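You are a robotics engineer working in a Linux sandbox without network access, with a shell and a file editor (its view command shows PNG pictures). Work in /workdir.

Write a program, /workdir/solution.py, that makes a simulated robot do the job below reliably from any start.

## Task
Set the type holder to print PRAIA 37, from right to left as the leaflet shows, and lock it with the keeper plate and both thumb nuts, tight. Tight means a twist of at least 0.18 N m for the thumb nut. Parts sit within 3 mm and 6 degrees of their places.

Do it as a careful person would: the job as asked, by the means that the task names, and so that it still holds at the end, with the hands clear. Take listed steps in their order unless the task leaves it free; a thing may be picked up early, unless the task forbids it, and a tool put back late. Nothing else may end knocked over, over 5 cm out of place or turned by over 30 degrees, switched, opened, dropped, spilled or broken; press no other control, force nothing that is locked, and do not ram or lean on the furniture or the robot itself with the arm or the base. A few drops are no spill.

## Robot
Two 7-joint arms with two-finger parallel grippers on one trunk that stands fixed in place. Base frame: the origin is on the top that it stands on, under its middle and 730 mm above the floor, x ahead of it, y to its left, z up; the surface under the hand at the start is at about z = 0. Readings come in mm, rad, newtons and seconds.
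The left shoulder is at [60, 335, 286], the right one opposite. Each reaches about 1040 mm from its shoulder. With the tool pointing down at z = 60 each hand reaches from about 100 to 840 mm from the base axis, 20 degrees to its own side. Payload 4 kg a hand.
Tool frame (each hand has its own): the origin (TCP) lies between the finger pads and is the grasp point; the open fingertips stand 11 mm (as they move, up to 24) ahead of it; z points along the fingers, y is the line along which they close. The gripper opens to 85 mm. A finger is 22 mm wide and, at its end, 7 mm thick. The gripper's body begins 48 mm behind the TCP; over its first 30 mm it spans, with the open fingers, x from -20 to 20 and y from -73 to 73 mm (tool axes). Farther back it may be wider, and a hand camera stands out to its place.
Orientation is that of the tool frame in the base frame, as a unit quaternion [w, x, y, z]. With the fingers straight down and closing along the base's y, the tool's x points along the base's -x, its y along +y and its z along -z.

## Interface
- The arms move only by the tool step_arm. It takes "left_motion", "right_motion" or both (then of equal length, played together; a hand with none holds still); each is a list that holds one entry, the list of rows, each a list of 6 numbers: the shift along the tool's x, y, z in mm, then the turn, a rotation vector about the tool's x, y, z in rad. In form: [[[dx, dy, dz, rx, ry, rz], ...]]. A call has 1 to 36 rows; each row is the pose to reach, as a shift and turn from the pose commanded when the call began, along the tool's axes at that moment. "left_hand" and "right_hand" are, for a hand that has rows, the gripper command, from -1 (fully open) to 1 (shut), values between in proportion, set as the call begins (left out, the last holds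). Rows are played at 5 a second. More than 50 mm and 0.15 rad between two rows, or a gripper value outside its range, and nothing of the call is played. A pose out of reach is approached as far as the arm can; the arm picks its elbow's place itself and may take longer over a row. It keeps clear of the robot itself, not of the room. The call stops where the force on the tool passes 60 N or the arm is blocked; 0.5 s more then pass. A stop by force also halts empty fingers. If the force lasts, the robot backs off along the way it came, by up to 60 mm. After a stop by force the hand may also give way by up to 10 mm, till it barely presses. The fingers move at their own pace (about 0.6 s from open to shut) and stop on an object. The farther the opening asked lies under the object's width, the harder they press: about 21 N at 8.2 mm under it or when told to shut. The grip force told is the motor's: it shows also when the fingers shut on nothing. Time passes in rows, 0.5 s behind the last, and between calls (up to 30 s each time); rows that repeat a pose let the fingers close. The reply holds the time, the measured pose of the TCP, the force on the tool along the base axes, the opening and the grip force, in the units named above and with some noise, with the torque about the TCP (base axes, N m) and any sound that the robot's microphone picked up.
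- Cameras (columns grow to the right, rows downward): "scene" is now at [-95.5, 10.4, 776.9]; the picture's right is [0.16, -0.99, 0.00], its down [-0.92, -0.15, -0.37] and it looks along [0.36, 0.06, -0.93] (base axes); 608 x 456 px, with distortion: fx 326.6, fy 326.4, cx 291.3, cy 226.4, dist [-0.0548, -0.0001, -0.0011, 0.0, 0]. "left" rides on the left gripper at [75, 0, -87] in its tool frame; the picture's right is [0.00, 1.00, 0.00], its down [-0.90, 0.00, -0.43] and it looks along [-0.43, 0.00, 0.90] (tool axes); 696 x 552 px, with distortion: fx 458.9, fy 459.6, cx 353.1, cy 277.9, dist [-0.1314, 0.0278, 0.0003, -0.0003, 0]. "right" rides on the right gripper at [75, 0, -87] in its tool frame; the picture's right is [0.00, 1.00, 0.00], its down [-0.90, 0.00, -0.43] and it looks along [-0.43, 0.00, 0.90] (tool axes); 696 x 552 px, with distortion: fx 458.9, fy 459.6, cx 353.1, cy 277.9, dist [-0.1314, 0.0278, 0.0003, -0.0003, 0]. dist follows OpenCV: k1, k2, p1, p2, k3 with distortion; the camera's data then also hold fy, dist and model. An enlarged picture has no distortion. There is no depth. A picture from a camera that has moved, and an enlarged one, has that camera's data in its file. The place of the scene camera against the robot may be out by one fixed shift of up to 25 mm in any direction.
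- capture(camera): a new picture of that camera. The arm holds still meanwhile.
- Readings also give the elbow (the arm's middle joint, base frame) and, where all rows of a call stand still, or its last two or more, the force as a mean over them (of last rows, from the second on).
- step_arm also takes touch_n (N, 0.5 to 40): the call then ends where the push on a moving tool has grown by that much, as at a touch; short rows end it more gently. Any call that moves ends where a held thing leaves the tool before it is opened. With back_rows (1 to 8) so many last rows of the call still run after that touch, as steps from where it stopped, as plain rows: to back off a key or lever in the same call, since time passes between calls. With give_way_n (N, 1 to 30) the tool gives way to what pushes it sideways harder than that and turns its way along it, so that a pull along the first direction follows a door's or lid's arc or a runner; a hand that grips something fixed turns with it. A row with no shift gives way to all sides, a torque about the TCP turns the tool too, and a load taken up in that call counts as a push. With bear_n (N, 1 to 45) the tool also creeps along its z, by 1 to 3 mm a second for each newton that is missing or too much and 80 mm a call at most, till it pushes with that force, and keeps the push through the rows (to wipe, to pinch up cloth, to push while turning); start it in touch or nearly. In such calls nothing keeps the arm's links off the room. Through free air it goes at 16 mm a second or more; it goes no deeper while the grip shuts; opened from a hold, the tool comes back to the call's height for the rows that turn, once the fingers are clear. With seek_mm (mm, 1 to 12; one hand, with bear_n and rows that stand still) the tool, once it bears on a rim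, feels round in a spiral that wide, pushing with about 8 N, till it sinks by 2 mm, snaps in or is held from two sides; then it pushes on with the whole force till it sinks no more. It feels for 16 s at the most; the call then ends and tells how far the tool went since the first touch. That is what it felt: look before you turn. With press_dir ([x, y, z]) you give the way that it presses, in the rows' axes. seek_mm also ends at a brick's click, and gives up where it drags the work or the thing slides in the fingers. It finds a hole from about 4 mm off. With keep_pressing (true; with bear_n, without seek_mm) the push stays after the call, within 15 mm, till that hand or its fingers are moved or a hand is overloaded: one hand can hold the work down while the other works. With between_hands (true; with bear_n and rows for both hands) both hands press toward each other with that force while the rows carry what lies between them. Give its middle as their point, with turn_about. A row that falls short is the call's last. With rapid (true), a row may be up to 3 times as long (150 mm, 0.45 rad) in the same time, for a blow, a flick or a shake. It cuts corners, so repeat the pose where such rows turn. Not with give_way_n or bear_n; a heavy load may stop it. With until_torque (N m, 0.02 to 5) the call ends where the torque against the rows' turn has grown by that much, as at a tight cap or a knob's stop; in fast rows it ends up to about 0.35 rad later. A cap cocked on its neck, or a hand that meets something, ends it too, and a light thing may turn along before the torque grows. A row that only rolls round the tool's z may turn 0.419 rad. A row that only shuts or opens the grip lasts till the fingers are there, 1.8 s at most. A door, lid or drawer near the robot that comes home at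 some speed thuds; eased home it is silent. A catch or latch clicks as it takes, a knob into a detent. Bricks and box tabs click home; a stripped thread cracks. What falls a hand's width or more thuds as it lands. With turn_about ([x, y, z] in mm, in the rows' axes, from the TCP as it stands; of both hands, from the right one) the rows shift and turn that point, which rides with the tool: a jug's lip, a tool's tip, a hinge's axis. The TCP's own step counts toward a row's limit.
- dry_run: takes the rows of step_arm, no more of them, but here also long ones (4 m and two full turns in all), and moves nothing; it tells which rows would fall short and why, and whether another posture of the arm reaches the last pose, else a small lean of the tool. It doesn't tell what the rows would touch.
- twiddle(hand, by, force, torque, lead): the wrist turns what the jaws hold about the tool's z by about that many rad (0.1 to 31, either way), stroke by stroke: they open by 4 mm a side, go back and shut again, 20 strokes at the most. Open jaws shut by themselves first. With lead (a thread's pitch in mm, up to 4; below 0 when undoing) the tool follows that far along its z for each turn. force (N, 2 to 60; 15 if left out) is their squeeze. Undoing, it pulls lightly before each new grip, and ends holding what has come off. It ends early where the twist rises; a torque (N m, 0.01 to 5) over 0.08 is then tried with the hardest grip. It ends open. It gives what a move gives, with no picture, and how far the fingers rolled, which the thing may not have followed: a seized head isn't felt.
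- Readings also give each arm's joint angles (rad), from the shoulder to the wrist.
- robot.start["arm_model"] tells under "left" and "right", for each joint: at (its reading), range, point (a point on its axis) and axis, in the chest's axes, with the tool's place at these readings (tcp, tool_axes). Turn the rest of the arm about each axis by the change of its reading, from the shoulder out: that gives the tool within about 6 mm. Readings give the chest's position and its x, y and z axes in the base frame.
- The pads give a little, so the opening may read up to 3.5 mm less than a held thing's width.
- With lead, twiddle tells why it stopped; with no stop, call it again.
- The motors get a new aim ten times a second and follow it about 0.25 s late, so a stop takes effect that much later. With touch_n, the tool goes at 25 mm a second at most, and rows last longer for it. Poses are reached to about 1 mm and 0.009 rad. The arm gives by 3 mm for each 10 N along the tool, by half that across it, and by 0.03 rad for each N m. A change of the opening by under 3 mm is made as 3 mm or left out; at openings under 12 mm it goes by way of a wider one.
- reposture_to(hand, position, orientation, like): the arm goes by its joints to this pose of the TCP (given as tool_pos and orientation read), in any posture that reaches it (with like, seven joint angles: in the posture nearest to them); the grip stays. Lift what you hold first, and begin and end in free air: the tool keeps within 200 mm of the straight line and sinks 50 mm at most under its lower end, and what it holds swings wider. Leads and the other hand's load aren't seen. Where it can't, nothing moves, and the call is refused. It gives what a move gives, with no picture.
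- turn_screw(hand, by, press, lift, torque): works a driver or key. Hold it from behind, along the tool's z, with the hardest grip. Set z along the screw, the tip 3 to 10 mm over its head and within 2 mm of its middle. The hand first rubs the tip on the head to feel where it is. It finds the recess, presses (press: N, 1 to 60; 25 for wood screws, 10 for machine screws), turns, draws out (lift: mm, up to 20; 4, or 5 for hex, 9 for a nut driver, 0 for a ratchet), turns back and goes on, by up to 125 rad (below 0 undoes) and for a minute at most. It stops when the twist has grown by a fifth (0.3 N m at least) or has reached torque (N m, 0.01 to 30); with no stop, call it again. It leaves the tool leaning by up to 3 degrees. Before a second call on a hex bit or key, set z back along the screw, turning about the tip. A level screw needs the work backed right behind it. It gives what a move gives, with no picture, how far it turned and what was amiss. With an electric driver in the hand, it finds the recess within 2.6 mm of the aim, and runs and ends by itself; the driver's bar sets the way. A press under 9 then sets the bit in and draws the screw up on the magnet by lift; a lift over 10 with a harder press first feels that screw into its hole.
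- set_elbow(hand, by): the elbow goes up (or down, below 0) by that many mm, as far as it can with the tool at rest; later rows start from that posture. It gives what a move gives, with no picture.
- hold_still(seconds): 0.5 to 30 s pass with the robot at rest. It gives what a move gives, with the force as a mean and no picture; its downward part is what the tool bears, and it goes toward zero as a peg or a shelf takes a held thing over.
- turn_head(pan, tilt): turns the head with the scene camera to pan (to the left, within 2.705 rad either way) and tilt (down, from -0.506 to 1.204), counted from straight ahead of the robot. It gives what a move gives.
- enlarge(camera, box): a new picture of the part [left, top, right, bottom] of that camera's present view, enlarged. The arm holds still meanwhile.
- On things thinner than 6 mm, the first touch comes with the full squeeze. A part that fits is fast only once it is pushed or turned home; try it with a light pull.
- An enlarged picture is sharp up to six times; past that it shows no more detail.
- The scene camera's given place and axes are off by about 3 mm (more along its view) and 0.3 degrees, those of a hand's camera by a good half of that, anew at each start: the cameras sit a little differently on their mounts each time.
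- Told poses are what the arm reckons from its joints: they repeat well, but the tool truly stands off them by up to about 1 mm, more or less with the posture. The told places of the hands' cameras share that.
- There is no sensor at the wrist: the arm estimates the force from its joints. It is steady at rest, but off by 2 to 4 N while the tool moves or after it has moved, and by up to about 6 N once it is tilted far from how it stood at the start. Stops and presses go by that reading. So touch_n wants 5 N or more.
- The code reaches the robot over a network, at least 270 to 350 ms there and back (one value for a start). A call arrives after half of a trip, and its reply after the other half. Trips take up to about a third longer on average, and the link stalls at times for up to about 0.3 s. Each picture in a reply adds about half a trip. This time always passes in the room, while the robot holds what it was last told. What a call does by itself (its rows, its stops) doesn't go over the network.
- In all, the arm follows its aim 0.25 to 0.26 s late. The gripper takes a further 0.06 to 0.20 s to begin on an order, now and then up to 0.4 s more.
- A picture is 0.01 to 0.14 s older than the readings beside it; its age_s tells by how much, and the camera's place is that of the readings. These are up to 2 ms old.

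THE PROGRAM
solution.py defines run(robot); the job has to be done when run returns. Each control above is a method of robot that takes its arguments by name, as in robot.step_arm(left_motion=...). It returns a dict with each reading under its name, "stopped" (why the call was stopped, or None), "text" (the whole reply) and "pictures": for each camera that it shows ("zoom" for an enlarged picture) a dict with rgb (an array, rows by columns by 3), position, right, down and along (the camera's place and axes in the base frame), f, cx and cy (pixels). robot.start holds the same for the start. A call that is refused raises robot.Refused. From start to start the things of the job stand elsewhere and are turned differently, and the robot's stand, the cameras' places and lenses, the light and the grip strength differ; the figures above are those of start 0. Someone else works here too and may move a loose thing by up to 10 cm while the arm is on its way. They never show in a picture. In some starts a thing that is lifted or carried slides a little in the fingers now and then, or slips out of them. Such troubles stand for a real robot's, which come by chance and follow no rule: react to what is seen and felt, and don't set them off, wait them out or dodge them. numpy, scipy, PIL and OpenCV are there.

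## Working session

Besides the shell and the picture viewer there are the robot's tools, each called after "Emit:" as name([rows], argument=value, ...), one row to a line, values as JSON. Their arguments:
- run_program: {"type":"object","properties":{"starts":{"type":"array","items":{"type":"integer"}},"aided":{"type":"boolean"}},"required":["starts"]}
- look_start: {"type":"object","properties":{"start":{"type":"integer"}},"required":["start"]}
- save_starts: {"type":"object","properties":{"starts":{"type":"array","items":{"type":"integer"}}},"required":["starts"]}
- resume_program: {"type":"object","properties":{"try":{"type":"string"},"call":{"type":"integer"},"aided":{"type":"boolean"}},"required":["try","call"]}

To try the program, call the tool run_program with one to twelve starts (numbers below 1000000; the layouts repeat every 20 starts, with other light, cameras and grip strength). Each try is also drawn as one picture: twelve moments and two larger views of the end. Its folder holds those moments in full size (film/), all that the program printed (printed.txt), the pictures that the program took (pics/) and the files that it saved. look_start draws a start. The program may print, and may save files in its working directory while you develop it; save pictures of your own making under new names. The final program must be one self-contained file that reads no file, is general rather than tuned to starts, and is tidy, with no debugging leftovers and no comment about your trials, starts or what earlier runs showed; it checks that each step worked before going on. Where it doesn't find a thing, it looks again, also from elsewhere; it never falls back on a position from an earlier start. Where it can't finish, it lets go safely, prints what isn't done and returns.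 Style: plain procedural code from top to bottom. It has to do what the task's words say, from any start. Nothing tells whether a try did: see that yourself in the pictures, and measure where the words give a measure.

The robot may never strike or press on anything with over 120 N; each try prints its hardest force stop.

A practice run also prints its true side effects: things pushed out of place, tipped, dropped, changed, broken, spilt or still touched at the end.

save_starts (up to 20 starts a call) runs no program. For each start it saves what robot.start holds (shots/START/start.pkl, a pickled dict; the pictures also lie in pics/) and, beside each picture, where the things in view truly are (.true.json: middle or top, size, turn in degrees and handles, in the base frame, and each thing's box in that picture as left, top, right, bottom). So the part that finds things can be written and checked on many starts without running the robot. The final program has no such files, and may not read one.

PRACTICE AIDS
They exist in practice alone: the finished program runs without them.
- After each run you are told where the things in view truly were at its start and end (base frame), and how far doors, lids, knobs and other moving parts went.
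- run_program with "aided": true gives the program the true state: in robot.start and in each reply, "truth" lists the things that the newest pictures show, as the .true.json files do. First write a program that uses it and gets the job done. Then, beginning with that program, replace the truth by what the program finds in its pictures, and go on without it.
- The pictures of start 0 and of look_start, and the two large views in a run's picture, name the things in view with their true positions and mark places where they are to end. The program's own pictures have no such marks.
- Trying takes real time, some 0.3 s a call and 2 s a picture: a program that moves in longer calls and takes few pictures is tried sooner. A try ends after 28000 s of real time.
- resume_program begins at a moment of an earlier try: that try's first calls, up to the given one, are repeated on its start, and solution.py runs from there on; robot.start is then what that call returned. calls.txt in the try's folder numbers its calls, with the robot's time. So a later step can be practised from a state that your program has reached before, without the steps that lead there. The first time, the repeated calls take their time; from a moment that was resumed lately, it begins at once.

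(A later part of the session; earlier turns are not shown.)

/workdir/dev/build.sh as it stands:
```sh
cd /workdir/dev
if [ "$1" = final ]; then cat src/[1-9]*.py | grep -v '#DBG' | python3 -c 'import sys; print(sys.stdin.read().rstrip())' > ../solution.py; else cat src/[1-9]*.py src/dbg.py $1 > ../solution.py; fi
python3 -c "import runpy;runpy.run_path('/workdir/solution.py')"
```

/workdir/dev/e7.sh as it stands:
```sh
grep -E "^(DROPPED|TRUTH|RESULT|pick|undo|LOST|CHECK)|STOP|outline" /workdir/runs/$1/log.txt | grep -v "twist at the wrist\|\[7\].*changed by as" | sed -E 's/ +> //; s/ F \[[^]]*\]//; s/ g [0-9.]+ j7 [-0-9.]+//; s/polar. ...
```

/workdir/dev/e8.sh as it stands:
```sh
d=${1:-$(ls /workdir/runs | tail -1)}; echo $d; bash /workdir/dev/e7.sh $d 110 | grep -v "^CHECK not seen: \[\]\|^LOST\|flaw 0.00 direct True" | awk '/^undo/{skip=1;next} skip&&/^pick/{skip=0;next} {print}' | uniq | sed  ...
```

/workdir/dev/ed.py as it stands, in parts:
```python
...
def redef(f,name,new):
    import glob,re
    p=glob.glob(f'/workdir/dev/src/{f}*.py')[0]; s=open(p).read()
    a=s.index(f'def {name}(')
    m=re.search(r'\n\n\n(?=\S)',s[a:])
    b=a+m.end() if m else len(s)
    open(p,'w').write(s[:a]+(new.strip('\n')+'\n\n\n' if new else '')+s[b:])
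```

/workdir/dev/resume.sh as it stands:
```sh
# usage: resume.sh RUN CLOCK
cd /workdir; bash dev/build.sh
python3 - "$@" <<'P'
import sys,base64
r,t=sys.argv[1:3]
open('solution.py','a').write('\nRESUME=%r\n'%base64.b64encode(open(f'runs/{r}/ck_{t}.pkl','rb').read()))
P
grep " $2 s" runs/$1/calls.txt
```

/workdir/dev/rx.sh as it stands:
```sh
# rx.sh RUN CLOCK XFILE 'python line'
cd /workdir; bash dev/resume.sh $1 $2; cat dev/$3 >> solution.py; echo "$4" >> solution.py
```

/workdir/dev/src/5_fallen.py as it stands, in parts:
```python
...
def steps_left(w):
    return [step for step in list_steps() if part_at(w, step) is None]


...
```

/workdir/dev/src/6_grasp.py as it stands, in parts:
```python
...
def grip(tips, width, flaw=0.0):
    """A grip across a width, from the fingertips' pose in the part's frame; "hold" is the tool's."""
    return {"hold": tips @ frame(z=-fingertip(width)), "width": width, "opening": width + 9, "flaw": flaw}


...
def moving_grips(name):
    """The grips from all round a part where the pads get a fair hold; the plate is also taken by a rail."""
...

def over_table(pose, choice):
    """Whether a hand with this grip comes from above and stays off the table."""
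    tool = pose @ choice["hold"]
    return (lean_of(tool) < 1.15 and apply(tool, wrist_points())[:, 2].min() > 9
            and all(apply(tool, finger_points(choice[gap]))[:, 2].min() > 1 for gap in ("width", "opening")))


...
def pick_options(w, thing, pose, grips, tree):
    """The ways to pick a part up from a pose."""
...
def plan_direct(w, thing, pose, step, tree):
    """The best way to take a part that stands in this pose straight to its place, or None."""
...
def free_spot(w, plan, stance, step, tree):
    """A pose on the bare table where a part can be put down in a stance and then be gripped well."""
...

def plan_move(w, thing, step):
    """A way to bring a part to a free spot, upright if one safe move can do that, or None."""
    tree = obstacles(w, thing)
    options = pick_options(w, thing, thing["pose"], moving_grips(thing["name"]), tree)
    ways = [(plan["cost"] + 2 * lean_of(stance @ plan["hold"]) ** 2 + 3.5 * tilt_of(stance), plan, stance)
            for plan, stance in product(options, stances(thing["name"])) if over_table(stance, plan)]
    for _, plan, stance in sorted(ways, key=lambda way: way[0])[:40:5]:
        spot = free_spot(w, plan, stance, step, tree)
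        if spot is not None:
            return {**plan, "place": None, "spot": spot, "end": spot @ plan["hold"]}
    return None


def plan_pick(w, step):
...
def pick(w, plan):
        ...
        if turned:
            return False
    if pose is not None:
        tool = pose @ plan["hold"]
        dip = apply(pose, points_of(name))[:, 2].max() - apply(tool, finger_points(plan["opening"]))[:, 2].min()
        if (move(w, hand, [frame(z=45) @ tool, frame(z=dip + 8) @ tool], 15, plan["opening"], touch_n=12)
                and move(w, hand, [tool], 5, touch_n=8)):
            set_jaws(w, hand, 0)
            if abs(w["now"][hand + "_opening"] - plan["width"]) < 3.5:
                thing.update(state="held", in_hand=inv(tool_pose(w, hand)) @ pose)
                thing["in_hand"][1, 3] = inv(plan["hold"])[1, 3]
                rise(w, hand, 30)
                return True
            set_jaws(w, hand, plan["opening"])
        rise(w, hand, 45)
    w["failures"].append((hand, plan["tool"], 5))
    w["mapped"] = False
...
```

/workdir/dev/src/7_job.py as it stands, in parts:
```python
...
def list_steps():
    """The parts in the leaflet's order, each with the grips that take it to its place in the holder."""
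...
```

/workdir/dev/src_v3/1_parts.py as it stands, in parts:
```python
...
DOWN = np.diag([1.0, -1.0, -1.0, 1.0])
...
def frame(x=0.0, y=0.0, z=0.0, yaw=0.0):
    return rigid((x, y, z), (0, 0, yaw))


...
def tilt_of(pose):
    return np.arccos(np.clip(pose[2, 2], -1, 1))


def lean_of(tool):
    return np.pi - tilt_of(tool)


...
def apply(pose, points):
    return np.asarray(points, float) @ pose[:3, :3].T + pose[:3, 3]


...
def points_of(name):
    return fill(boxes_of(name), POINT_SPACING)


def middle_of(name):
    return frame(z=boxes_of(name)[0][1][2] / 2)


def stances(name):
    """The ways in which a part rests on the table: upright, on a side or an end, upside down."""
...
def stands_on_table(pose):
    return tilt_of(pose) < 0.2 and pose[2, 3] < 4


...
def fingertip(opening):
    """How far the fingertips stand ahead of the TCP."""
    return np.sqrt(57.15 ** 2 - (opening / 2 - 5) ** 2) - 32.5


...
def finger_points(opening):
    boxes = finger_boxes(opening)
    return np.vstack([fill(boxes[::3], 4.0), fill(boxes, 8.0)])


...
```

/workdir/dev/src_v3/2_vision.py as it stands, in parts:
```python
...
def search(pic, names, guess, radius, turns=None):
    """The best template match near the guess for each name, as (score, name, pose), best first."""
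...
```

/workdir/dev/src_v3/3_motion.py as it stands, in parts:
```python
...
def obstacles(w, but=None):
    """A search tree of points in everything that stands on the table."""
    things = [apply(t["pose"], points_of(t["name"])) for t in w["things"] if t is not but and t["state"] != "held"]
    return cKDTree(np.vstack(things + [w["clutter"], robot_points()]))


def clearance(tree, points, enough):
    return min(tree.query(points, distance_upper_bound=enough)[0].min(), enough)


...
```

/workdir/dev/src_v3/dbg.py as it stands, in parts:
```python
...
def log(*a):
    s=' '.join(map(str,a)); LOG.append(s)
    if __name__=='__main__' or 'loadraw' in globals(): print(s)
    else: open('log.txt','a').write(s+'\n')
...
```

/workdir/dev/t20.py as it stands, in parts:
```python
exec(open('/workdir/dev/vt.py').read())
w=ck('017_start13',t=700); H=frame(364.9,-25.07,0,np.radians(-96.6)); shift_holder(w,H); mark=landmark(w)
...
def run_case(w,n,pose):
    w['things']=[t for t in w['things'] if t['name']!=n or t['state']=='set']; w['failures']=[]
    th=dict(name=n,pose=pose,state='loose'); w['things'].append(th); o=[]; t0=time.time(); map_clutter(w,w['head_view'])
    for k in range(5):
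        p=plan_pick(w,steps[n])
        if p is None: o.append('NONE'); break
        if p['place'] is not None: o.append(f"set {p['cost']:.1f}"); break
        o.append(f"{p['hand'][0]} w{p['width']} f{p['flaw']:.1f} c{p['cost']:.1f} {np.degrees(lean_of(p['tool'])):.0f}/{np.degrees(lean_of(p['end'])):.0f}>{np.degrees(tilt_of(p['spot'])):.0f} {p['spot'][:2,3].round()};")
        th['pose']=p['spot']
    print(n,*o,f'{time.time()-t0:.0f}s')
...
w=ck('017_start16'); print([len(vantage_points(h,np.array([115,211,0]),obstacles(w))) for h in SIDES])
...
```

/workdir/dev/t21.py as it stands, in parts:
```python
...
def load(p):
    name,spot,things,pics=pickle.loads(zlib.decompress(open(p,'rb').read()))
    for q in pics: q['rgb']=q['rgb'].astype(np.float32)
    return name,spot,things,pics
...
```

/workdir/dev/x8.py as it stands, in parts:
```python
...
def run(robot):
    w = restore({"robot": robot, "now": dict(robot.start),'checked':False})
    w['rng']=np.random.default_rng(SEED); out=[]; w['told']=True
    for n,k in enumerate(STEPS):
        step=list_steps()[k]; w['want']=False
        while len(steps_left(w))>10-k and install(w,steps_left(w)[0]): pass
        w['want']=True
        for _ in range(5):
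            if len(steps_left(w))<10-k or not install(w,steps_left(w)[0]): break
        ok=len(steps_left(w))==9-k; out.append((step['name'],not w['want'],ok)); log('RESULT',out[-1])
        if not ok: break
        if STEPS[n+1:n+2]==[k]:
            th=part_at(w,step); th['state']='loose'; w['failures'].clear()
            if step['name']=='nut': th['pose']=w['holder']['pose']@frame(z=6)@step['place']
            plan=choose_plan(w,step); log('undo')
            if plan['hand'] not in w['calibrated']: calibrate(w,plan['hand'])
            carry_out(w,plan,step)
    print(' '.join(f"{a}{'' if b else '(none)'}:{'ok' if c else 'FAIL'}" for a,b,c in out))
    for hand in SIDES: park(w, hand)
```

View /workdir/runs/036_start237/film.png

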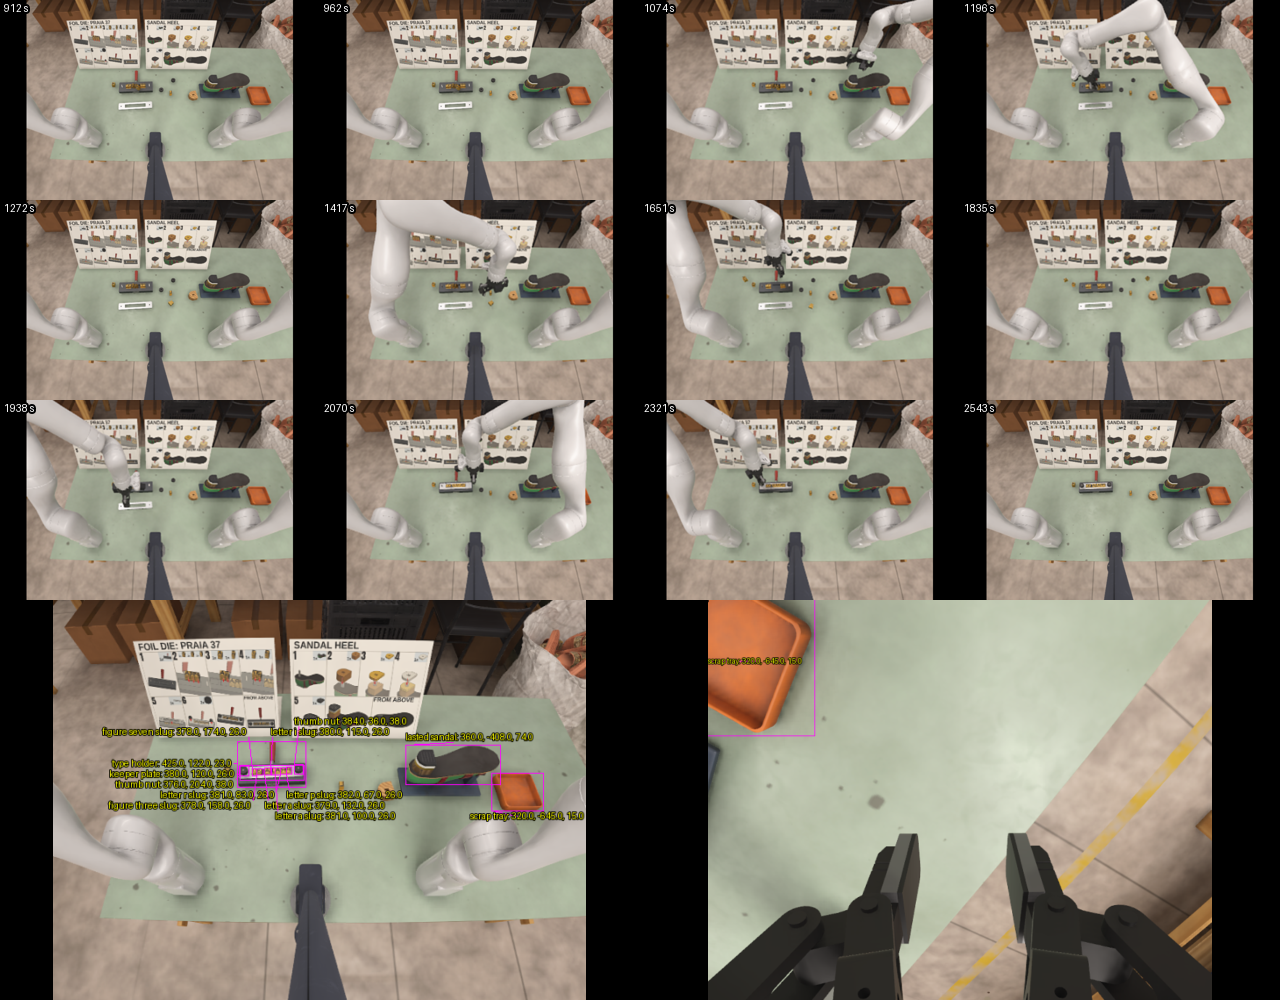

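Emit:
resume_program(try="031_start237", call=93, aided=true)

```text
start 237: the program ran to its end; ended at 1434 s after 625 calls; force stops 0; side effects: none; picture: runs/037_start237/film.png
truly, at the start (base frame, mm): type holder middle [425.0, 122.0, 23.0], turned -88.0 degrees; letter p slug middle [338.0, 362.0, 12.0], turned 20.0 degrees; letter r slug middle [130.0, 89.0, 12.0], turned 82.0 degrees; letter a slug middle [205.0, 245.0, 12.0], turned -146.0 degrees; letter i slug middle [448.0, -36.0, 12.0], turned -130.0 degrees; letter a slug middle [278.0, 243.0, 12.0], turned 158.0 degrees; figure three slug middle [189.0, 129.0, 12.0], turned -139.0 degrees; figure seven slug middle [198.0, 85.0, 12.0], turned -83.0 degrees; keeper plate middle [294.0, 112.0, 4.0], turned -87.0 degrees; thumb nut middle [363.0, -38.0, 8.0], turned -150.0 degrees; thumb nut middle [436.0, -117.0, 8.0], turned 100.0 degrees; foil die leaflet middle [634.0, 316.0, 133.0], turned -90.0 degrees; figure four slug middle [400.0, 265.0, 12.0], turned -90.0 degrees; heel tip middle [360.0, -318.0, 135.0], turned -90.0 degrees; heel lift middle [360.0, -318.0, 126.0], turned -90.0 degrees; heel trim middle [360.0, -318.0, 118.0], turned -90.0 degrees
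truly, at the end (base frame, mm): type holder middle [425.0, 122.0, 23.0], turned -88.0 degrees; letter p slug middle [382.0, 67.0, 26.0], turned -88.0 degrees; letter r slug middle [382.0, 83.0, 26.0], turned -88.0 degrees; letter a slug middle [240.0, -59.0, 12.0], turned 162.0 degrees; letter i slug middle [380.0, 248.0, 6.0], turned -148.0 degrees; letter a slug middle [380.0, 100.0, 26.0], turned -88.0 degrees; figure three slug middle [189.0, 129.0, 12.0], turned -139.0 degrees; figure seven slug middle [198.0, 85.0, 12.0], turned -83.0 degrees; keeper plate middle [294.0, 112.0, 4.0], turned -87.0 degrees; thumb nut middle [363.0, -38.0, 8.0], turned -150.0 degrees; thumb nut middle [436.0, -117.0, 8.0], turned 100.0 degrees; scrap tray middle [320.0, -645.0, 15.0], turned -90.0 degrees; lasted sandal middle [360.0, -408.0, 74.0], turned -90.0 degrees
A:ok A:ok I:ok I:FAIL
```

```bash
cd /workdir; bash dev/e8.sh 037_start237 70 | cut -c1-110 | grep -v "quality 0.[34]"; tail -40 runs/037_start237/log.txt | grep -v "spot\|VERIFY" | cut -c1-150 | tail -14
```

```text
037_start237
DROPPED A [-60. -40.  56.]
TRUTH [([-72.0,-54.0,16.0],1,26),([-127.0,-96.0,12.0],-114,0)]
CHECK not seen: ['A']
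outline A quality 0.84 middle [322.4 189.7  16.8] tilt 26
pick A left cost 0.93 width 18.0 flaw 0.75  
pick A left cost 0.63 width 18.0 flaw 0.21  
t394.4 l n20 [] at [240.2,-59.6,61.9] err [0.2,-0.0,0.9] o 0.0 e 619 STOP LEFT
RESULT ('A',True,True)
DROPPED A [-47.   3.  76.]
TRUTH [([-42.0,-0.0,26.0],100,94),([-127.0,-96.0,12.0],-115,0)]
CHECK not seen: ['A']
outline A quality 0.77 middle [376.8 162.5  26.4] tilt 94
pick A left cost 1.90 width 25.6 flaw 0.37  
CHECK not seen: ['A']
outline A quality 0.86 middle [331.6 316.6   9. ] tilt 91
pick A right cost 2.44 width 20.0 flaw 0.91  
RESULT ('A',True,True)
DROPPED I [56. 39. 54.]
TRUTH [([56.0,105.0,6.0],-96,90)]
CHECK not seen: ['I']
outline I quality 0.85 middle [485.8  68.3   6.1] tilt 91
pick I left cost 0.43 width 25.6 flaw 0.42  
CHECK not seen: ['I']
outline I quality 0.80 middle [449.1 -43.5   6.2] tilt 91
pick I right cost 2.94 width 20.0 flaw 1.04  
RESULT ('I',True,True)
DROPPED I [-96.   5.  76.]
TRUTH [([-128.0,6.0,6.0],-60,90)]
CHECK not seen: ['I']
outline I quality 0.81 middle [379.6 247.5   6.6] tilt 89
CHECK not seen: ['I']
outline I quality 0.79 middle [379.6 247.7   6.6] tilt 91
CHECK not seen: ['I']
outline I quality 0.78 middle [379.6 247.7   6.1] tilt 90
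CHECK not seen: ['I']
outline I quality 0.79 middle [379.6 247.6   6. ] tilt 90
RESULT ('I',True,False)
   measure holder: holder score 0.84 share 0.90 [379.53 120.23 0.10 | 0.0 0.0 -87.56] from guess [1.21 -2.36 0.10 | 0.0 0.0 0.17]
   measure I: I score 0.34 share 0.22 [379.98 113.38 14.45 | 0.1 0.0 -88.08] from guess [1.71 0.16 0.35 | 0.1 -0.0 -0.51]
CHECK not seen: ['I']
      > t1401.2 l n16 [-1.0] at [389.0, 128.6, 125.3] err [0.4, -0.3, 0.3] F [0.8, 0.8, 2.4] o 85.0 g 0.1 j7 -1.346 e 668  
   measure holder: holder score 0.84 share 0.96 [379.62 120.05 0.21 | -0.0 0.1 -87.53] from guess [1.40 -2.29 0.21 | -0.0 0.1 0.21]
   measure I: I score 0.35 share 0.21 [382.16 118.72 14.42 | 0.0 0.1 -89.62] from guess [-3.74 2.48 0.21 | 0.0 -0.0 -2.08]
CHECK not seen: ['I']
      > t1409.0 l n27 [-1.0] at [382.5, 249.8, 124.9] err [0.6, 0.5, -0.1] F [0.7, -0.2, -0.8] o 85.0 g 0.1 j7 1.765 e 655  
      > t1413.8 l n16 [-1.0] at [398.2, 247.9, 125.4] err [0.1, 0.3, 0.4] F [0.6, 0.3, -0.8] o 85.0 g 0.1 j7 0.253 e 674  
      > t1418.5 l n16 [-1.0] at [394.6, 263.8, 124.7] err [0.1, 0.3, -0.3] F [0.9, -0.4, -1.0] o 85.0 g 0.1 j7 -1.283 e 680  
   outline I quality 0.79 middle [379.6 247.6   6. ] tilt 90 z [-0.85 -0.53 -0.  ] x [-0. -0.  1.] low -0.1
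RESULT ('I', True, False)
      > t1430.8 l n16 [] at [85.4, 699.2, 259.5] err [-0.8, 0.1, -0.5] F [1.2, 3.0, -0.9] o 85.0 g 0.1 j7 0.658 e 696  
      reposture_to t1433.6 elbows [53.1, 413.0, 697.9] [54.9, -412.9, 698.0] 
```

```bash
cd /workdir; python3 - <<'P'
import sys
sys.path.insert(0,'/workdir/dev'); from ed import *
redef('6_','grip','''def grip(tips, width, flaw=0.0, give=3.5):
    """A grip across a width, from the fingertips' pose in the part's frame; "hold" is the tool's."""
    return {"hold": tips @ frame(z=-fingertip(width)), "width": width, "opening": width + 9, "flaw": flaw,
            "narrowest": width - give}
''')
sub('6_','''def over_table(pose, choice):''','''def skew_grips(name, pose):
    """Grips from above across a part's corners, for where there is no room at its faces. It swivels as they close."""
    grips = []
    for heading, along, depth in product(np.radians(range(0, 360, 15)), (0, 4, -4, 8, -8), (4, 0)):
        centred = inv(pose) @ frame(*(pose @ middle_of(name))[:3, 3], heading) @ DOWN
        half = round(abs(apply(inv(centred), points_of(name))[:, 1]).max())
        if half < 30:
            grips.append(grip(centred @ frame(along, 0, depth), 2 * half, (abs(along) - depth) / 8, half + 3))
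    return grips


def over_table(pose, choice):''')
redef('6_','plan_move','''def plan_move(w, thing, step):
    """A way to bring a part to a free spot, upright if one safe move can do that, or None."""
    name, pose, tree = thing["name"], thing["pose"], obstacles(w, thing)
    for grips, urge in ((moving_grips(name), 3.5), (skew_grips(name, pose), 0)):
        ways = [(plan["cost"] + 2 * lean_of(stance @ plan["hold"]) ** 2 + urge * tilt_of(stance), plan, stance)
                for plan, stance in product(pick_options(w, thing, pose, grips, tree), stances(name))
                if over_table(stance, plan)]
        for _, plan, stance in sorted(ways, key=lambda way: way[0])[:40:5]:
            spot = free_spot(w, plan, stance, step, tree)
            if spot is not None:
                return {**plan, "place": None, "spot": spot, "end": spot @ plan["hold"]}
    return None
''')
redef('6_','plan_pick','''def gap(thing, other):
    a, b = (apply(part["pose"], points_of(part["name"])) for part in (thing, other))
    return clearance(cKDTree(a), b, 100.0)


def plan_pick(w, step):
    """How to pick up a loose part for a step: for its place if that can be done, else for a free spot.

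    Any fallen parts come first, from the top down, as they may lie in the way. A part that is
    hemmed in is freed by moving its neighbours.
    """
    uses = {use["name"]: use for use in list_steps() + steps_left(w)[::-1]}
    loose = [thing for thing in w["things"] if thing["name"] in uses and thing["state"] == "loose"]
    loose.sort(key=lambda thing: -(thing["pose"] @ middle_of(thing["name"]))[2, 3])
    fallen = [thing for thing in loose if not stands_on_table(thing["pose"])]
    due = [thing for thing in loose if thing["name"] == step["name"] and stands_on_table(thing["pose"])]
    neighbours = (thing for thing in loose if any(0 < gap(thing, other) < 25 for other in fallen + due))

    def moves(things):
        return (plan_move(w, thing, uses[thing["name"]]) for thing in things)

    direct = filter(None, (plan_direct(w, thing, thing["pose"], step, obstacles(w, thing)) for thing in due))
    plans = chain(moves(fallen), sorted(direct, key=lambda plan: plan["cost"]), moves(due), moves(neighbours))
    return next(filter(None, plans), None)
''')
sub('6_','''if abs(w["now"][hand + "_opening"] - plan["width"]) < 3.5:''','''if plan["narrowest"] < w["now"][hand + "_opening"] < plan["width"] + 3.5:''')
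sub('6_','''for gap in ("width", "opening")))''','''for key in ("width", "opening")))''')
sub('6_','''finger_points(choice[gap])''','''finger_points(choice[key])''')
P
grep -n "gap" dev/src/*.py | cut -c1-140; ls runs/037_start237 | grep ck_ | sort -t_ -k2 -n | tail -6 | tr '\n' ' '; head -20 dev/t20.py
```

```text
dev/src/5_fallen.py:62:        gaps = distances[facing, y.clip(0, distances.shape[1] - 1), x.clip(0, distances.shape[2] - 1)]
dev/src/5_fallen.py:64:        total, count = total + (weights / (1 + (gaps / reach) ** 2)).sum(1), count + weights.sum(1)
dev/src/6_grasp.py:153:def gap(thing, other):
dev/src/6_grasp.py:169:    neighbours = (thing for thing in loose if any(0 < gap(thing, other) < 25 for other in fallen + due))
ck_1089.9.pkl ck_1161.8.pkl ck_1182.8.pkl ck_1236.4.pkl ck_1298.0.pkl ck_1358.4.pkl exec(open('/workdir/dev/vt.py').read())
w=ck('017_start13',t=700); H=frame(364.9,-25.07,0,np.radians(-96.6)); shift_holder(w,H); mark=landmark(w)
for f in sorted(glob.glob('/workdir/runs/017_start13/pics/*.png')):
    n=int(f.split('/')[-1][:3]); cam=f.split('_')[-1][:-4]
    if 260<n<450 and cam in SIDES:
        C=w['correction'][cam]; pic=mkh(f[:-4],np.r_[C[:3,3],rotvec_of(C)],26)
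        plan={'thing':{'name':'nut','in_hand':inv(list_steps()[-1]['grips'][0]['hold'])}}
        print(n,cam,round(pic['tool'][2,3]),end=''); measure(pic,'plate',mark['pose']@frame(2,1),15,STANDING,SMALL_TURNS,all_covers(w,plan,pic,mark))
# planning
steps={s['name']:s for s in list_steps()}
def run_case(w,n,pose):
    w['things']=[t for t in w['things'] if t['name']!=n or t['state']=='set']; w['failures']=[]
    th=dict(name=n,pose=pose,state='loose'); w['things'].append(th); o=[]; t0=time.time(); map_clutter(w,w['head_view'])
    for k in range(5):
        p=plan_pick(w,steps[n])
        if p is None: o.append('NONE'); break
        if p['place'] is not None: o.append(f"set {p['cost']:.1f}"); break
        o.append(f"{p['hand'][0]} w{p['width']} f{p['flaw']:.1f} c{p['cost']:.1f} {np.degrees(lean_of(p['tool'])):.0f}/{np.degrees(lean_of(p['end'])):.0f}>{np.degrees(tilt_of(p['spot'])):.0f} {p['spot'][:2,3].round()};")
        th['pose']=p['spot']
    print(n,*o,f'{time.time()-t0:.0f}s')
```

```bash
cd /workdir; bash dev/rx.sh 037_start237 1182.8 x8.py 'SEED=5; STEPS=[4,4,4,4,5,5,6,6]'; sed -i "s/w\['rng'\]=np.random.default_rng(SEED);/w['rng']=np.random.default_rng(SEED); w['armed']=None;/" solution.py
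```

```text
606 1182.8 s step_arm
```

Emit:
resume_program(try="037_start237", call=606, aided=true)

```text
start 237: the program ran to its end; ended at 4133 s after 1414 calls; force stops 0; side effects: none; picture: runs/038_start237/film.png
truly, at the start (base frame, mm): type holder middle [425.0, 122.0, 23.0], turned -88.0 degrees; letter p slug middle [338.0, 362.0, 12.0], turned 20.0 degrees; letter r slug middle [130.0, 89.0, 12.0], turned 82.0 degrees; letter a slug middle [205.0, 245.0, 12.0], turned -146.0 degrees; letter i slug middle [448.0, -36.0, 12.0], turned -130.0 degrees; letter a slug middle [278.0, 243.0, 12.0], turned 158.0 degrees; figure three slug middle [189.0, 129.0, 12.0], turned -139.0 degrees; figure seven slug middle [198.0, 85.0, 12.0], turned -83.0 degrees; keeper plate middle [294.0, 112.0, 4.0], turned -87.0 degrees; thumb nut middle [363.0, -38.0, 8.0], turned -150.0 degrees; thumb nut middle [436.0, -117.0, 8.0], turned 100.0 degrees; foil die leaflet middle [634.0, 316.0, 133.0], turned -90.0 degrees; figure four slug middle [400.0, 265.0, 12.0], turned -90.0 degrees; heel tip middle [360.0, -318.0, 135.0], turned -90.0 degrees; heel lift middle [360.0, -318.0, 126.0], turned -90.0 degrees; heel trim middle [360.0, -318.0, 118.0], turned -90.0 degrees
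truly, at the end (base frame, mm): type holder middle [425.0, 122.0, 23.0], turned -88.0 degrees; letter p slug middle [382.0, 67.0, 26.0], turned -88.0 degrees; letter r slug middle [382.0, 83.0, 26.0], turned -88.0 degrees; letter a slug middle [379.0, 132.0, 26.0], turned -88.0 degrees; letter i slug middle [380.0, 115.0, 26.0], turned 92.0 degrees; letter a slug middle [381.0, 100.0, 26.0], turned -88.0 degrees; figure three slug middle [383.0, 94.0, 51.0], turned -87.0 degrees; figure seven slug middle [198.0, 85.0, 12.0], turned -83.0 degrees; keeper plate middle [287.0, 112.0, 4.0], turned -86.0 degrees; thumb nut middle [363.0, -38.0, 8.0], turned -150.0 degrees; thumb nut middle [436.0, -117.0, 8.0], turned 100.0 degrees; scrap tray middle [320.0, -645.0, 15.0], turned -90.0 degrees; lasted sandal middle [360.0, -408.0, 74.0], turned -90.0 degrees
A:ok A:ok A:ok A:ok 3:ok 3:FAIL
```

```bash
cd /workdir; bash dev/e8.sh 038_start237 400 | cut -c1-110 | grep -v "quality 0.[34]\|^CHECK" | head -90
```

```text
038_start237
outline I quality 0.82 middle [472.7  77.6   6.3] tilt 92
pick I left cost 1.02 width 20.0 flaw 1.02  
outline I quality 0.81 middle [455.5 342.1   6.5] tilt 88
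pick I left cost 1.95 width 20.0 flaw 1.04  
DROPPED A [ 71. -22.  56.]
TRUTH [([75.0,-24.0,34.0],63,0),([20.0,1.0,26.0],0,0)]
outline A quality 0.71 middle [359.2  44.   35.2] tilt 1
pick A left cost 5.06 width 20.0 flaw 1.41  
RESULT ('A',True,True)
DROPPED A [-73.   4.  75.]
TRUTH []
outline A quality 0.70 middle [434.  267.7  12.2] tilt 179
pick A left cost 3.53 width 18.0 flaw 0.59  
outline A quality 0.72 middle [324.2 317.8  12. ] tilt 101
pick A right cost 3.60 width 18.0 flaw 0.86  
pick A left cost 0.31 width 18.0 flaw 0.21  
RESULT ('A',True,True)
DROPPED A [ 94. -47.  76.]
TRUTH [([94.0,-54.0,18.0],24,45),([21.0,1.0,26.0],0,0)]
outline A quality 0.85 middle [330.4  24.4  19.1] tilt 44
pick A left cost 3.35 width 18.0 flaw 0.50  
RESULT ('A',True,True)
DROPPED A [15. -1. 53.]
TRUTH [([38.0,-54.0,9.0],23,90),([21.0,1.0,26.0],0,0)]
outline A quality 0.75 middle [326.3  81.2   9.3] tilt 90
pick A left cost 2.32 width 25.6 flaw 0.71  
outline A quality 0.77 middle [235.  -48.4   9.2] tilt 90
pick A right cost 2.30 width 20.0 flaw 1.26  
RESULT ('A',True,True)
DROPPED 3 [-30.  -0.  56.]
TRUTH [([-51.0,0.0,29.0],35,68)]
outline 3 quality 0.84 middle [377.8 171.8  30.2] tilt 68
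pick 3 left cost 4.73 width 20.0 flaw 2.01  
pick 3 left cost 0.32 width 15.8 flaw 0.21  
t2860.8 l n5 [] at [330.0,330.5,66.0] err [-0.0,0.0,0.2] o 0.0 e 659 STOP LEFT
RESULT ('3',True,True)
DROPPED 3 [30. -0. 56.]
TRUTH [([26.0,2.0,51.0],1,0)]
RESULT ('3',True,False)
```

```bash
cd /workdir; cat dev/t21.py; cat dev/t22.py | head -30; grep -n "DROPPED 3" runs/038_start237/log.txt; awk '/DROPPED 3 \[30/{f=1} f&&/outline|checkpoint/' runs/038_start237/log.txt | cut -c1-80 | head -12; ls runs/038_start237 | grep views | sort -t_ -k2 -n | tr '\n' ' ' | cut -c1-600; ls runs/*/views_* | wc -l
```

```text
import sys,pickle,zlib,glob
exec(open('/workdir/solution.py').read().replace("if __name__=='__main__' or","if 0 or").replace("else: open('log.txt','a').write(s+'\\n')",""))
def load(p):
    name,spot,things,pics=pickle.loads(zlib.decompress(open(p,'rb').read()))
    for q in pics: q['rgb']=q['rgb'].astype(np.float32)
    return name,spot,things,pics
if __name__=='__main__':
    rows=[]
    for p in sys.argv[1:]:
        name,spot,things,pics=load(p); w={'things':things}
        a=[cv2.resize(q['rgb'].astype(np.uint8)[...,::-1],(464,368)) for q in pics]
        b=[]
        for q in pics:
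            m=plausible(w,q,name); e=edge_distances(q,m).min(0)<0.5
            im=np.dstack([m*60]*3).astype(np.uint8); im[e]=255; b.append(cv2.resize(im,(464,368),interpolation=cv2.INTER_AREA))
        rows+=[np.hstack(a),np.hstack(b)]
    cv2.imwrite('/tmp/s.png',np.vstack(rows))
import sys,re,os,time
__name__='x'
exec(open('/workdir/dev/t21.py').read())
from multiprocessing import Pool
POS={'034_start237/views_969':(376.3,120,43),'034_start237/views_536':(326.7,112.8,14.9),'034_start237/views_753':(360.1,117,38),'031_start237/views_410':(380.2,120.7,26.3),'031_start237/views_521':(380.2,120.7,26.3),'031_start237/views_900':(380.2,120.7,26.3)}
NEG=['034_start237/views_989','034_start237/views_1009','034_start237/views_1028']+[f'031_start237/views_{k}' for k in (463,485,741,761,781,801,841,1009,1029,1483,1564)]
def one(a):
    k,seed=a
    name,spot,things,pics=load(f'/workdir/runs/{k}.pkl'); LOG.clear()
    t=time.time(); locate({'things':things,'traces':[0]*seed},pics,name,spot)
    l=[l for l in LOG if 'outline' in l]
    if not l: return k,0,999,0
    m=re.search(r'quality (\S+) middle \[([^\]]*)\]',l[-1])
    return k,float(m.group(1)),norm(np.array(m.group(2).split(),float)-POS.get(k,(380.2,120.7,26.3) if k[2]=='1' else (376.3,120,43))),time.time()-t
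jobs=[(k,s) for k in POS for s in range(5)]+[(k,0) for k in NEG]
half=int(sys.argv[1]); R={}
for j in jobs:
    if (list(POS)+NEG).index(j[0])%2==half:
        k,q,e,t=one(j); R.setdefault(k,[]).append(f'{q:.2f}/{e:.1f}')
for k in R:
    if k in POS: print(k,*R[k])
print('neg',[R[k][0] for k in R if k in NEG],round(t,1),'s')
808:DROPPED 3 [-30.  -0.  56.]
972:DROPPED 3 [30. -0. 56.]
== checkpoint 2981.3
   outline 3 quality 0.42 middle [ 331.9 -216.2   13.5] tilt 89 z [-0.75  0.66  
== checkpoint 3103.0
   outline 3 quality 0.43 middle [ 330.5 -217.5   14. ] tilt 87 z [-0.72  0.69  
== checkpoint 3226.3
   outline 3 quality 0.44 middle [ 329.9 -215.6   15.1] tilt 77 z [-0.69  0.69  
== checkpoint 3482.5
   outline 3 quality 0.33 middle [382.2  93.3  50.1] tilt 99 z [-0.97 -0.2  -0.1
   outline 3 quality 0.43 middle [ 340.2 -238.2   15.4] tilt 86 z [ 0.15 -0.99  
   outline 3 quality 0.44 middle [ 339.5 -238.8   14.6] tilt 85 z [ 0.19 -0.98  
views_1230.pkl views_1247.pkl views_1333.pkl views_1515.pkl views_1772.pkl views_1789.pkl views_1889.pkl views_2144.pkl views_2375.pkl views_2467.pkl views_2756.pkl views_3034.pkl views_3051.pkl views_3068.pkl views_3103.pkl views_3156.pkl views_3173.pkl views_3190.pkl views_3226.pkl views_3280.pkl views_3297.pkl views_3313.pkl views_3348.pkl views_3362.pkl views_3378.pkl views_3396.pkl views_3413.pkl views_3431.pkl views_3448.pkl views_3465.pkl views_3482.pkl views_3538.pkl views_3555.pkl views_3576.pkl views_3611.pkl views_3624.pkl views_3641.pkl views_3658.pkl views_3675.pkl views_3693.pkl 
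378
```

```bash
cd /workdir; bash dev/build.sh; python3 dev/t21.py runs/038_start237/views_3034.pkl
```

```text
(no output)
```

View /tmp/s.png

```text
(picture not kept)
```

```bash
cd /workdir; cat > dev/t23.py <<'P'
import sys,re,os,time,json
__name__='x'
exec(open('/workdir/dev/t21.py').read())
out=[]
for d in sorted(glob.glob('/workdir/runs/0[23]*')):
    fs=sorted(glob.glob(d+'/views_*.pkl'),key=lambda f:int(f.split('_')[-1][:-4]))
    if not fs or not os.path.exists(d+'/log.txt'): continue
    res={}; t=0
    for l in open(d+'/log.txt'):
        m=re.search(r'> t([\d.]+)',l)
        if m: t=int(float(m.group(1)))
        m=re.search(r'outline (\S+) quality (\S+) middle \[([^\]]*)\]',l)
        if m: res[t]=(float(m.group(2)),[float(v) for v in m.group(3).split()])
    for f in fs:
        try: name,spot,things,pics=pickle.loads(zlib.decompress(open(f,'rb').read()))
        except Exception as e: continue
        H=[t for t in things if t['name']=='holder'][0]['pose']; p=apply(inv(H),spot)
        nset=sum(t['state']=='set' for t in things)-1
        out.append((f[14:-4],name,p[:2].round().tolist(),nset,len(pics),res.get(int(f.split('_')[-1][:-4]))))
json.dump(out,open('/workdir/dev/views.json','w'))
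near=[o for o in out if abs(o[2][0])<110 and abs(o[2][1])<70 and o[3]>0 and o[4]>1]
print(len(out),len(near))
from collections import Counter
print(Counter((o[0].split('/')[0],o[1],'pos' if o[5] and o[5][0]>0.55 else 'neg') for o in near))
print(Counter((o[1],'pos' if o[5] and o[5][0]>0.55 else 'neg') for o in out if o not in near))
P
python3 dev/t23.py
```

```text
266 72
Counter({('038_start237', '3', 'neg'): 14, ('031_start237', 'plate', 'neg'): 9, ('027_start209', 'nut', 'neg'): 6, ('035_start237', 'A', 'pos'): 6, ('031_start237', 'plate', 'pos'): 3, ('035_start237', 'I', 'pos'): 3, ('036_start237', 'A', 'pos'): 3, ('038_start237', 'A', 'pos'): 3, ('026_start15', 'nut', 'pos'): 2, ('026_start16', 'nut', 'pos'): 2, ('026_start48', 'nut', 'pos'): 2, ('034_start237', 'plate', 'pos'): 2, ('034_start237', 'plate', 'neg'): 2, ('036_start237', 'I', 'pos'): 2, ('037_start237', 'A', 'pos'): 2, ('021_start16', 'A', 'neg'): 1, ('021_start16', 'I', 'neg'): 1, ('029_start212', 'nut', 'pos'): 1, ('029_start216', 'A', 'pos'): 1, ('035_start237', 'I', 'neg'): 1, ('036_start237', 'I', 'neg'): 1, ('037_start237', 'I', 'neg'): 1, ('037_start237', 'I', 'pos'): 1, ('038_start237', 'I', 'neg'): 1, ('038_start237', 'A', 'neg'): 1, ('038_start237', '3', 'pos'): 1})
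Counter({('plate', 'neg'): 44, ('3', 'neg'): 40, ('nut', 'neg'): 27, ('I', 'neg'): 21, ('I', 'pos'): 16, ('P', 'pos'): 15, ('A', 'pos'): 10, ('P', 'neg'): 9, ('A', 'neg'): 8, ('nut', 'pos'): 4})
```

```bash
cd /workdir; python3 - <<'P'
import json
out=json.load(open('dev/views.json'))
for o in out:
    if abs(o[2][0])<110 and abs(o[2][1])<70 and o[3]>0 and o[4]>1 and o[1]!='plate': print(o[0].replace('start','').replace('views_',''),o[1],[int(v) for v in o[2]],o[3],o[5] and (o[5][0],[round(v) for v in o[5][1]]))
P
```

```text
021_16/276 A [42, -29] 2 None
021_16/414 I [72, -18] 3 None
026_15/1000 nut [84, 0] 8 (0.71, [328, -59, 42])
026_15/1228 nut [-84, 1] 9 (0.79, [334, 109, 44])
026_16/563 nut [85, 1] 8 (0.67, [385, -62, 42])
026_16/775 nut [-83, -1] 9 (0.81, [374, 106, 44])
026_48/598 nut [83, 1] 8 (0.77, [388, 29, 41])
026_48/847 nut [-84, 0] 9 (0.7, [390, -139, 44])
027_209/1258 nut [109, 61] 9 (0.3, [402, 27, 16])
027_209/1334 nut [10, 56] 9 (0.43, [441, 109, 16])
027_209/1356 nut [15, -44] 9 (0.33, [351, 117, 13])
027_209/1535 nut [109, 56] 9 (0.28, [387, 7, 29])
027_209/1611 nut [9, 51] 9 (0.43, [445, 108, 16])
027_209/1633 nut [14, -49] 9 (0.33, [354, 112, 13])
029_212/979 nut [-85, 2] 9 (0.75, [375, 102, 39])
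029_216/269 A [-31, -1] 2 (0.72, [375, 84, 31])
035_237/1005 A [20, 0] 4 (0.72, [363, 104, 38])
035_237/1027 A [20, 0] 4 (0.6, [379, 135, 29])
035_237/1113 I [5, 0] 4 (0.58, [380, 132, 31])
035_237/1316 A [34, -3] 4 (0.73, [356, 75, 31])
035_237/1338 A [34, -3] 4 (0.6, [379, 119, 27])
035_237/1360 A [-9, 11] 4 (0.67, [379, 136, 30])
035_237/1382 I [5, 0] 4 (0.61, [379, 116, 28])
035_237/1404 I [43, -23] 4 (0.52, [380, 116, 28])
035_237/1578 A [-9, 0] 4 (0.66, [379, 136, 30])
035_237/1600 I [5, 0] 4 (0.56, [379, 116, 28])
036_237/1006 A [20, 0] 4 (0.72, [363, 104, 38])
036_237/1028 A [20, 0] 4 (0.58, [379, 135, 30])
036_237/1114 I [5, 0] 4 (0.62, [379, 132, 31])
036_237/1371 A [-7, 11] 4 (0.66, [380, 136, 30])
036_237/1394 I [5, 0] 4 (0.56, [380, 116, 28])
036_237/1624 I [5, 0] 4 None
037_237/286 A [-46, -19] 2 (0.84, [322, 190, 17])
037_237/581 A [-23, 2] 2 (0.77, [377, 162, 26])
037_237/906 I [34, 30] 3 None
037_237/1236 I [-72, 5] 3 (0.81, [380, 248, 7])
038_237/1230 I [-72, 5] 3 None
038_237/1515 A [64, -18] 4 (0.71, [359, 44, 35])
038_237/1772 A [-48, 3] 4 None
038_237/2144 A [75, -32] 4 (0.85, [330, 24, 19])
038_237/2375 A [0, 0] 4 (0.75, [326, 81, 9])
038_237/2756 3 [-31, 0] 5 (0.84, [378, 172, 30])
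038_237/3034 3 [30, 0] 5 None
038_237/3051 3 [22, 37] 5 None
038_237/3156 3 [30, 0] 5 None
038_237/3173 3 [22, 37] 5 None
038_237/3280 3 [28, 3] 5 None
038_237/3297 3 [22, 38] 5 None
038_237/3378 3 [17, -43] 5 None
038_237/3431 3 [-83, -39] 5 None
038_237/3448 3 [-79, 61] 5 None
038_237/3538 3 [31, -2] 5 None
038_237/3555 3 [21, 37] 5 (0.33, [382, 93, 50])
038_237/3641 3 [20, -48] 5 None
038_237/3693 3 [-80, -44] 5 None
038_237/3710 3 [-76, 56] 5 None
```

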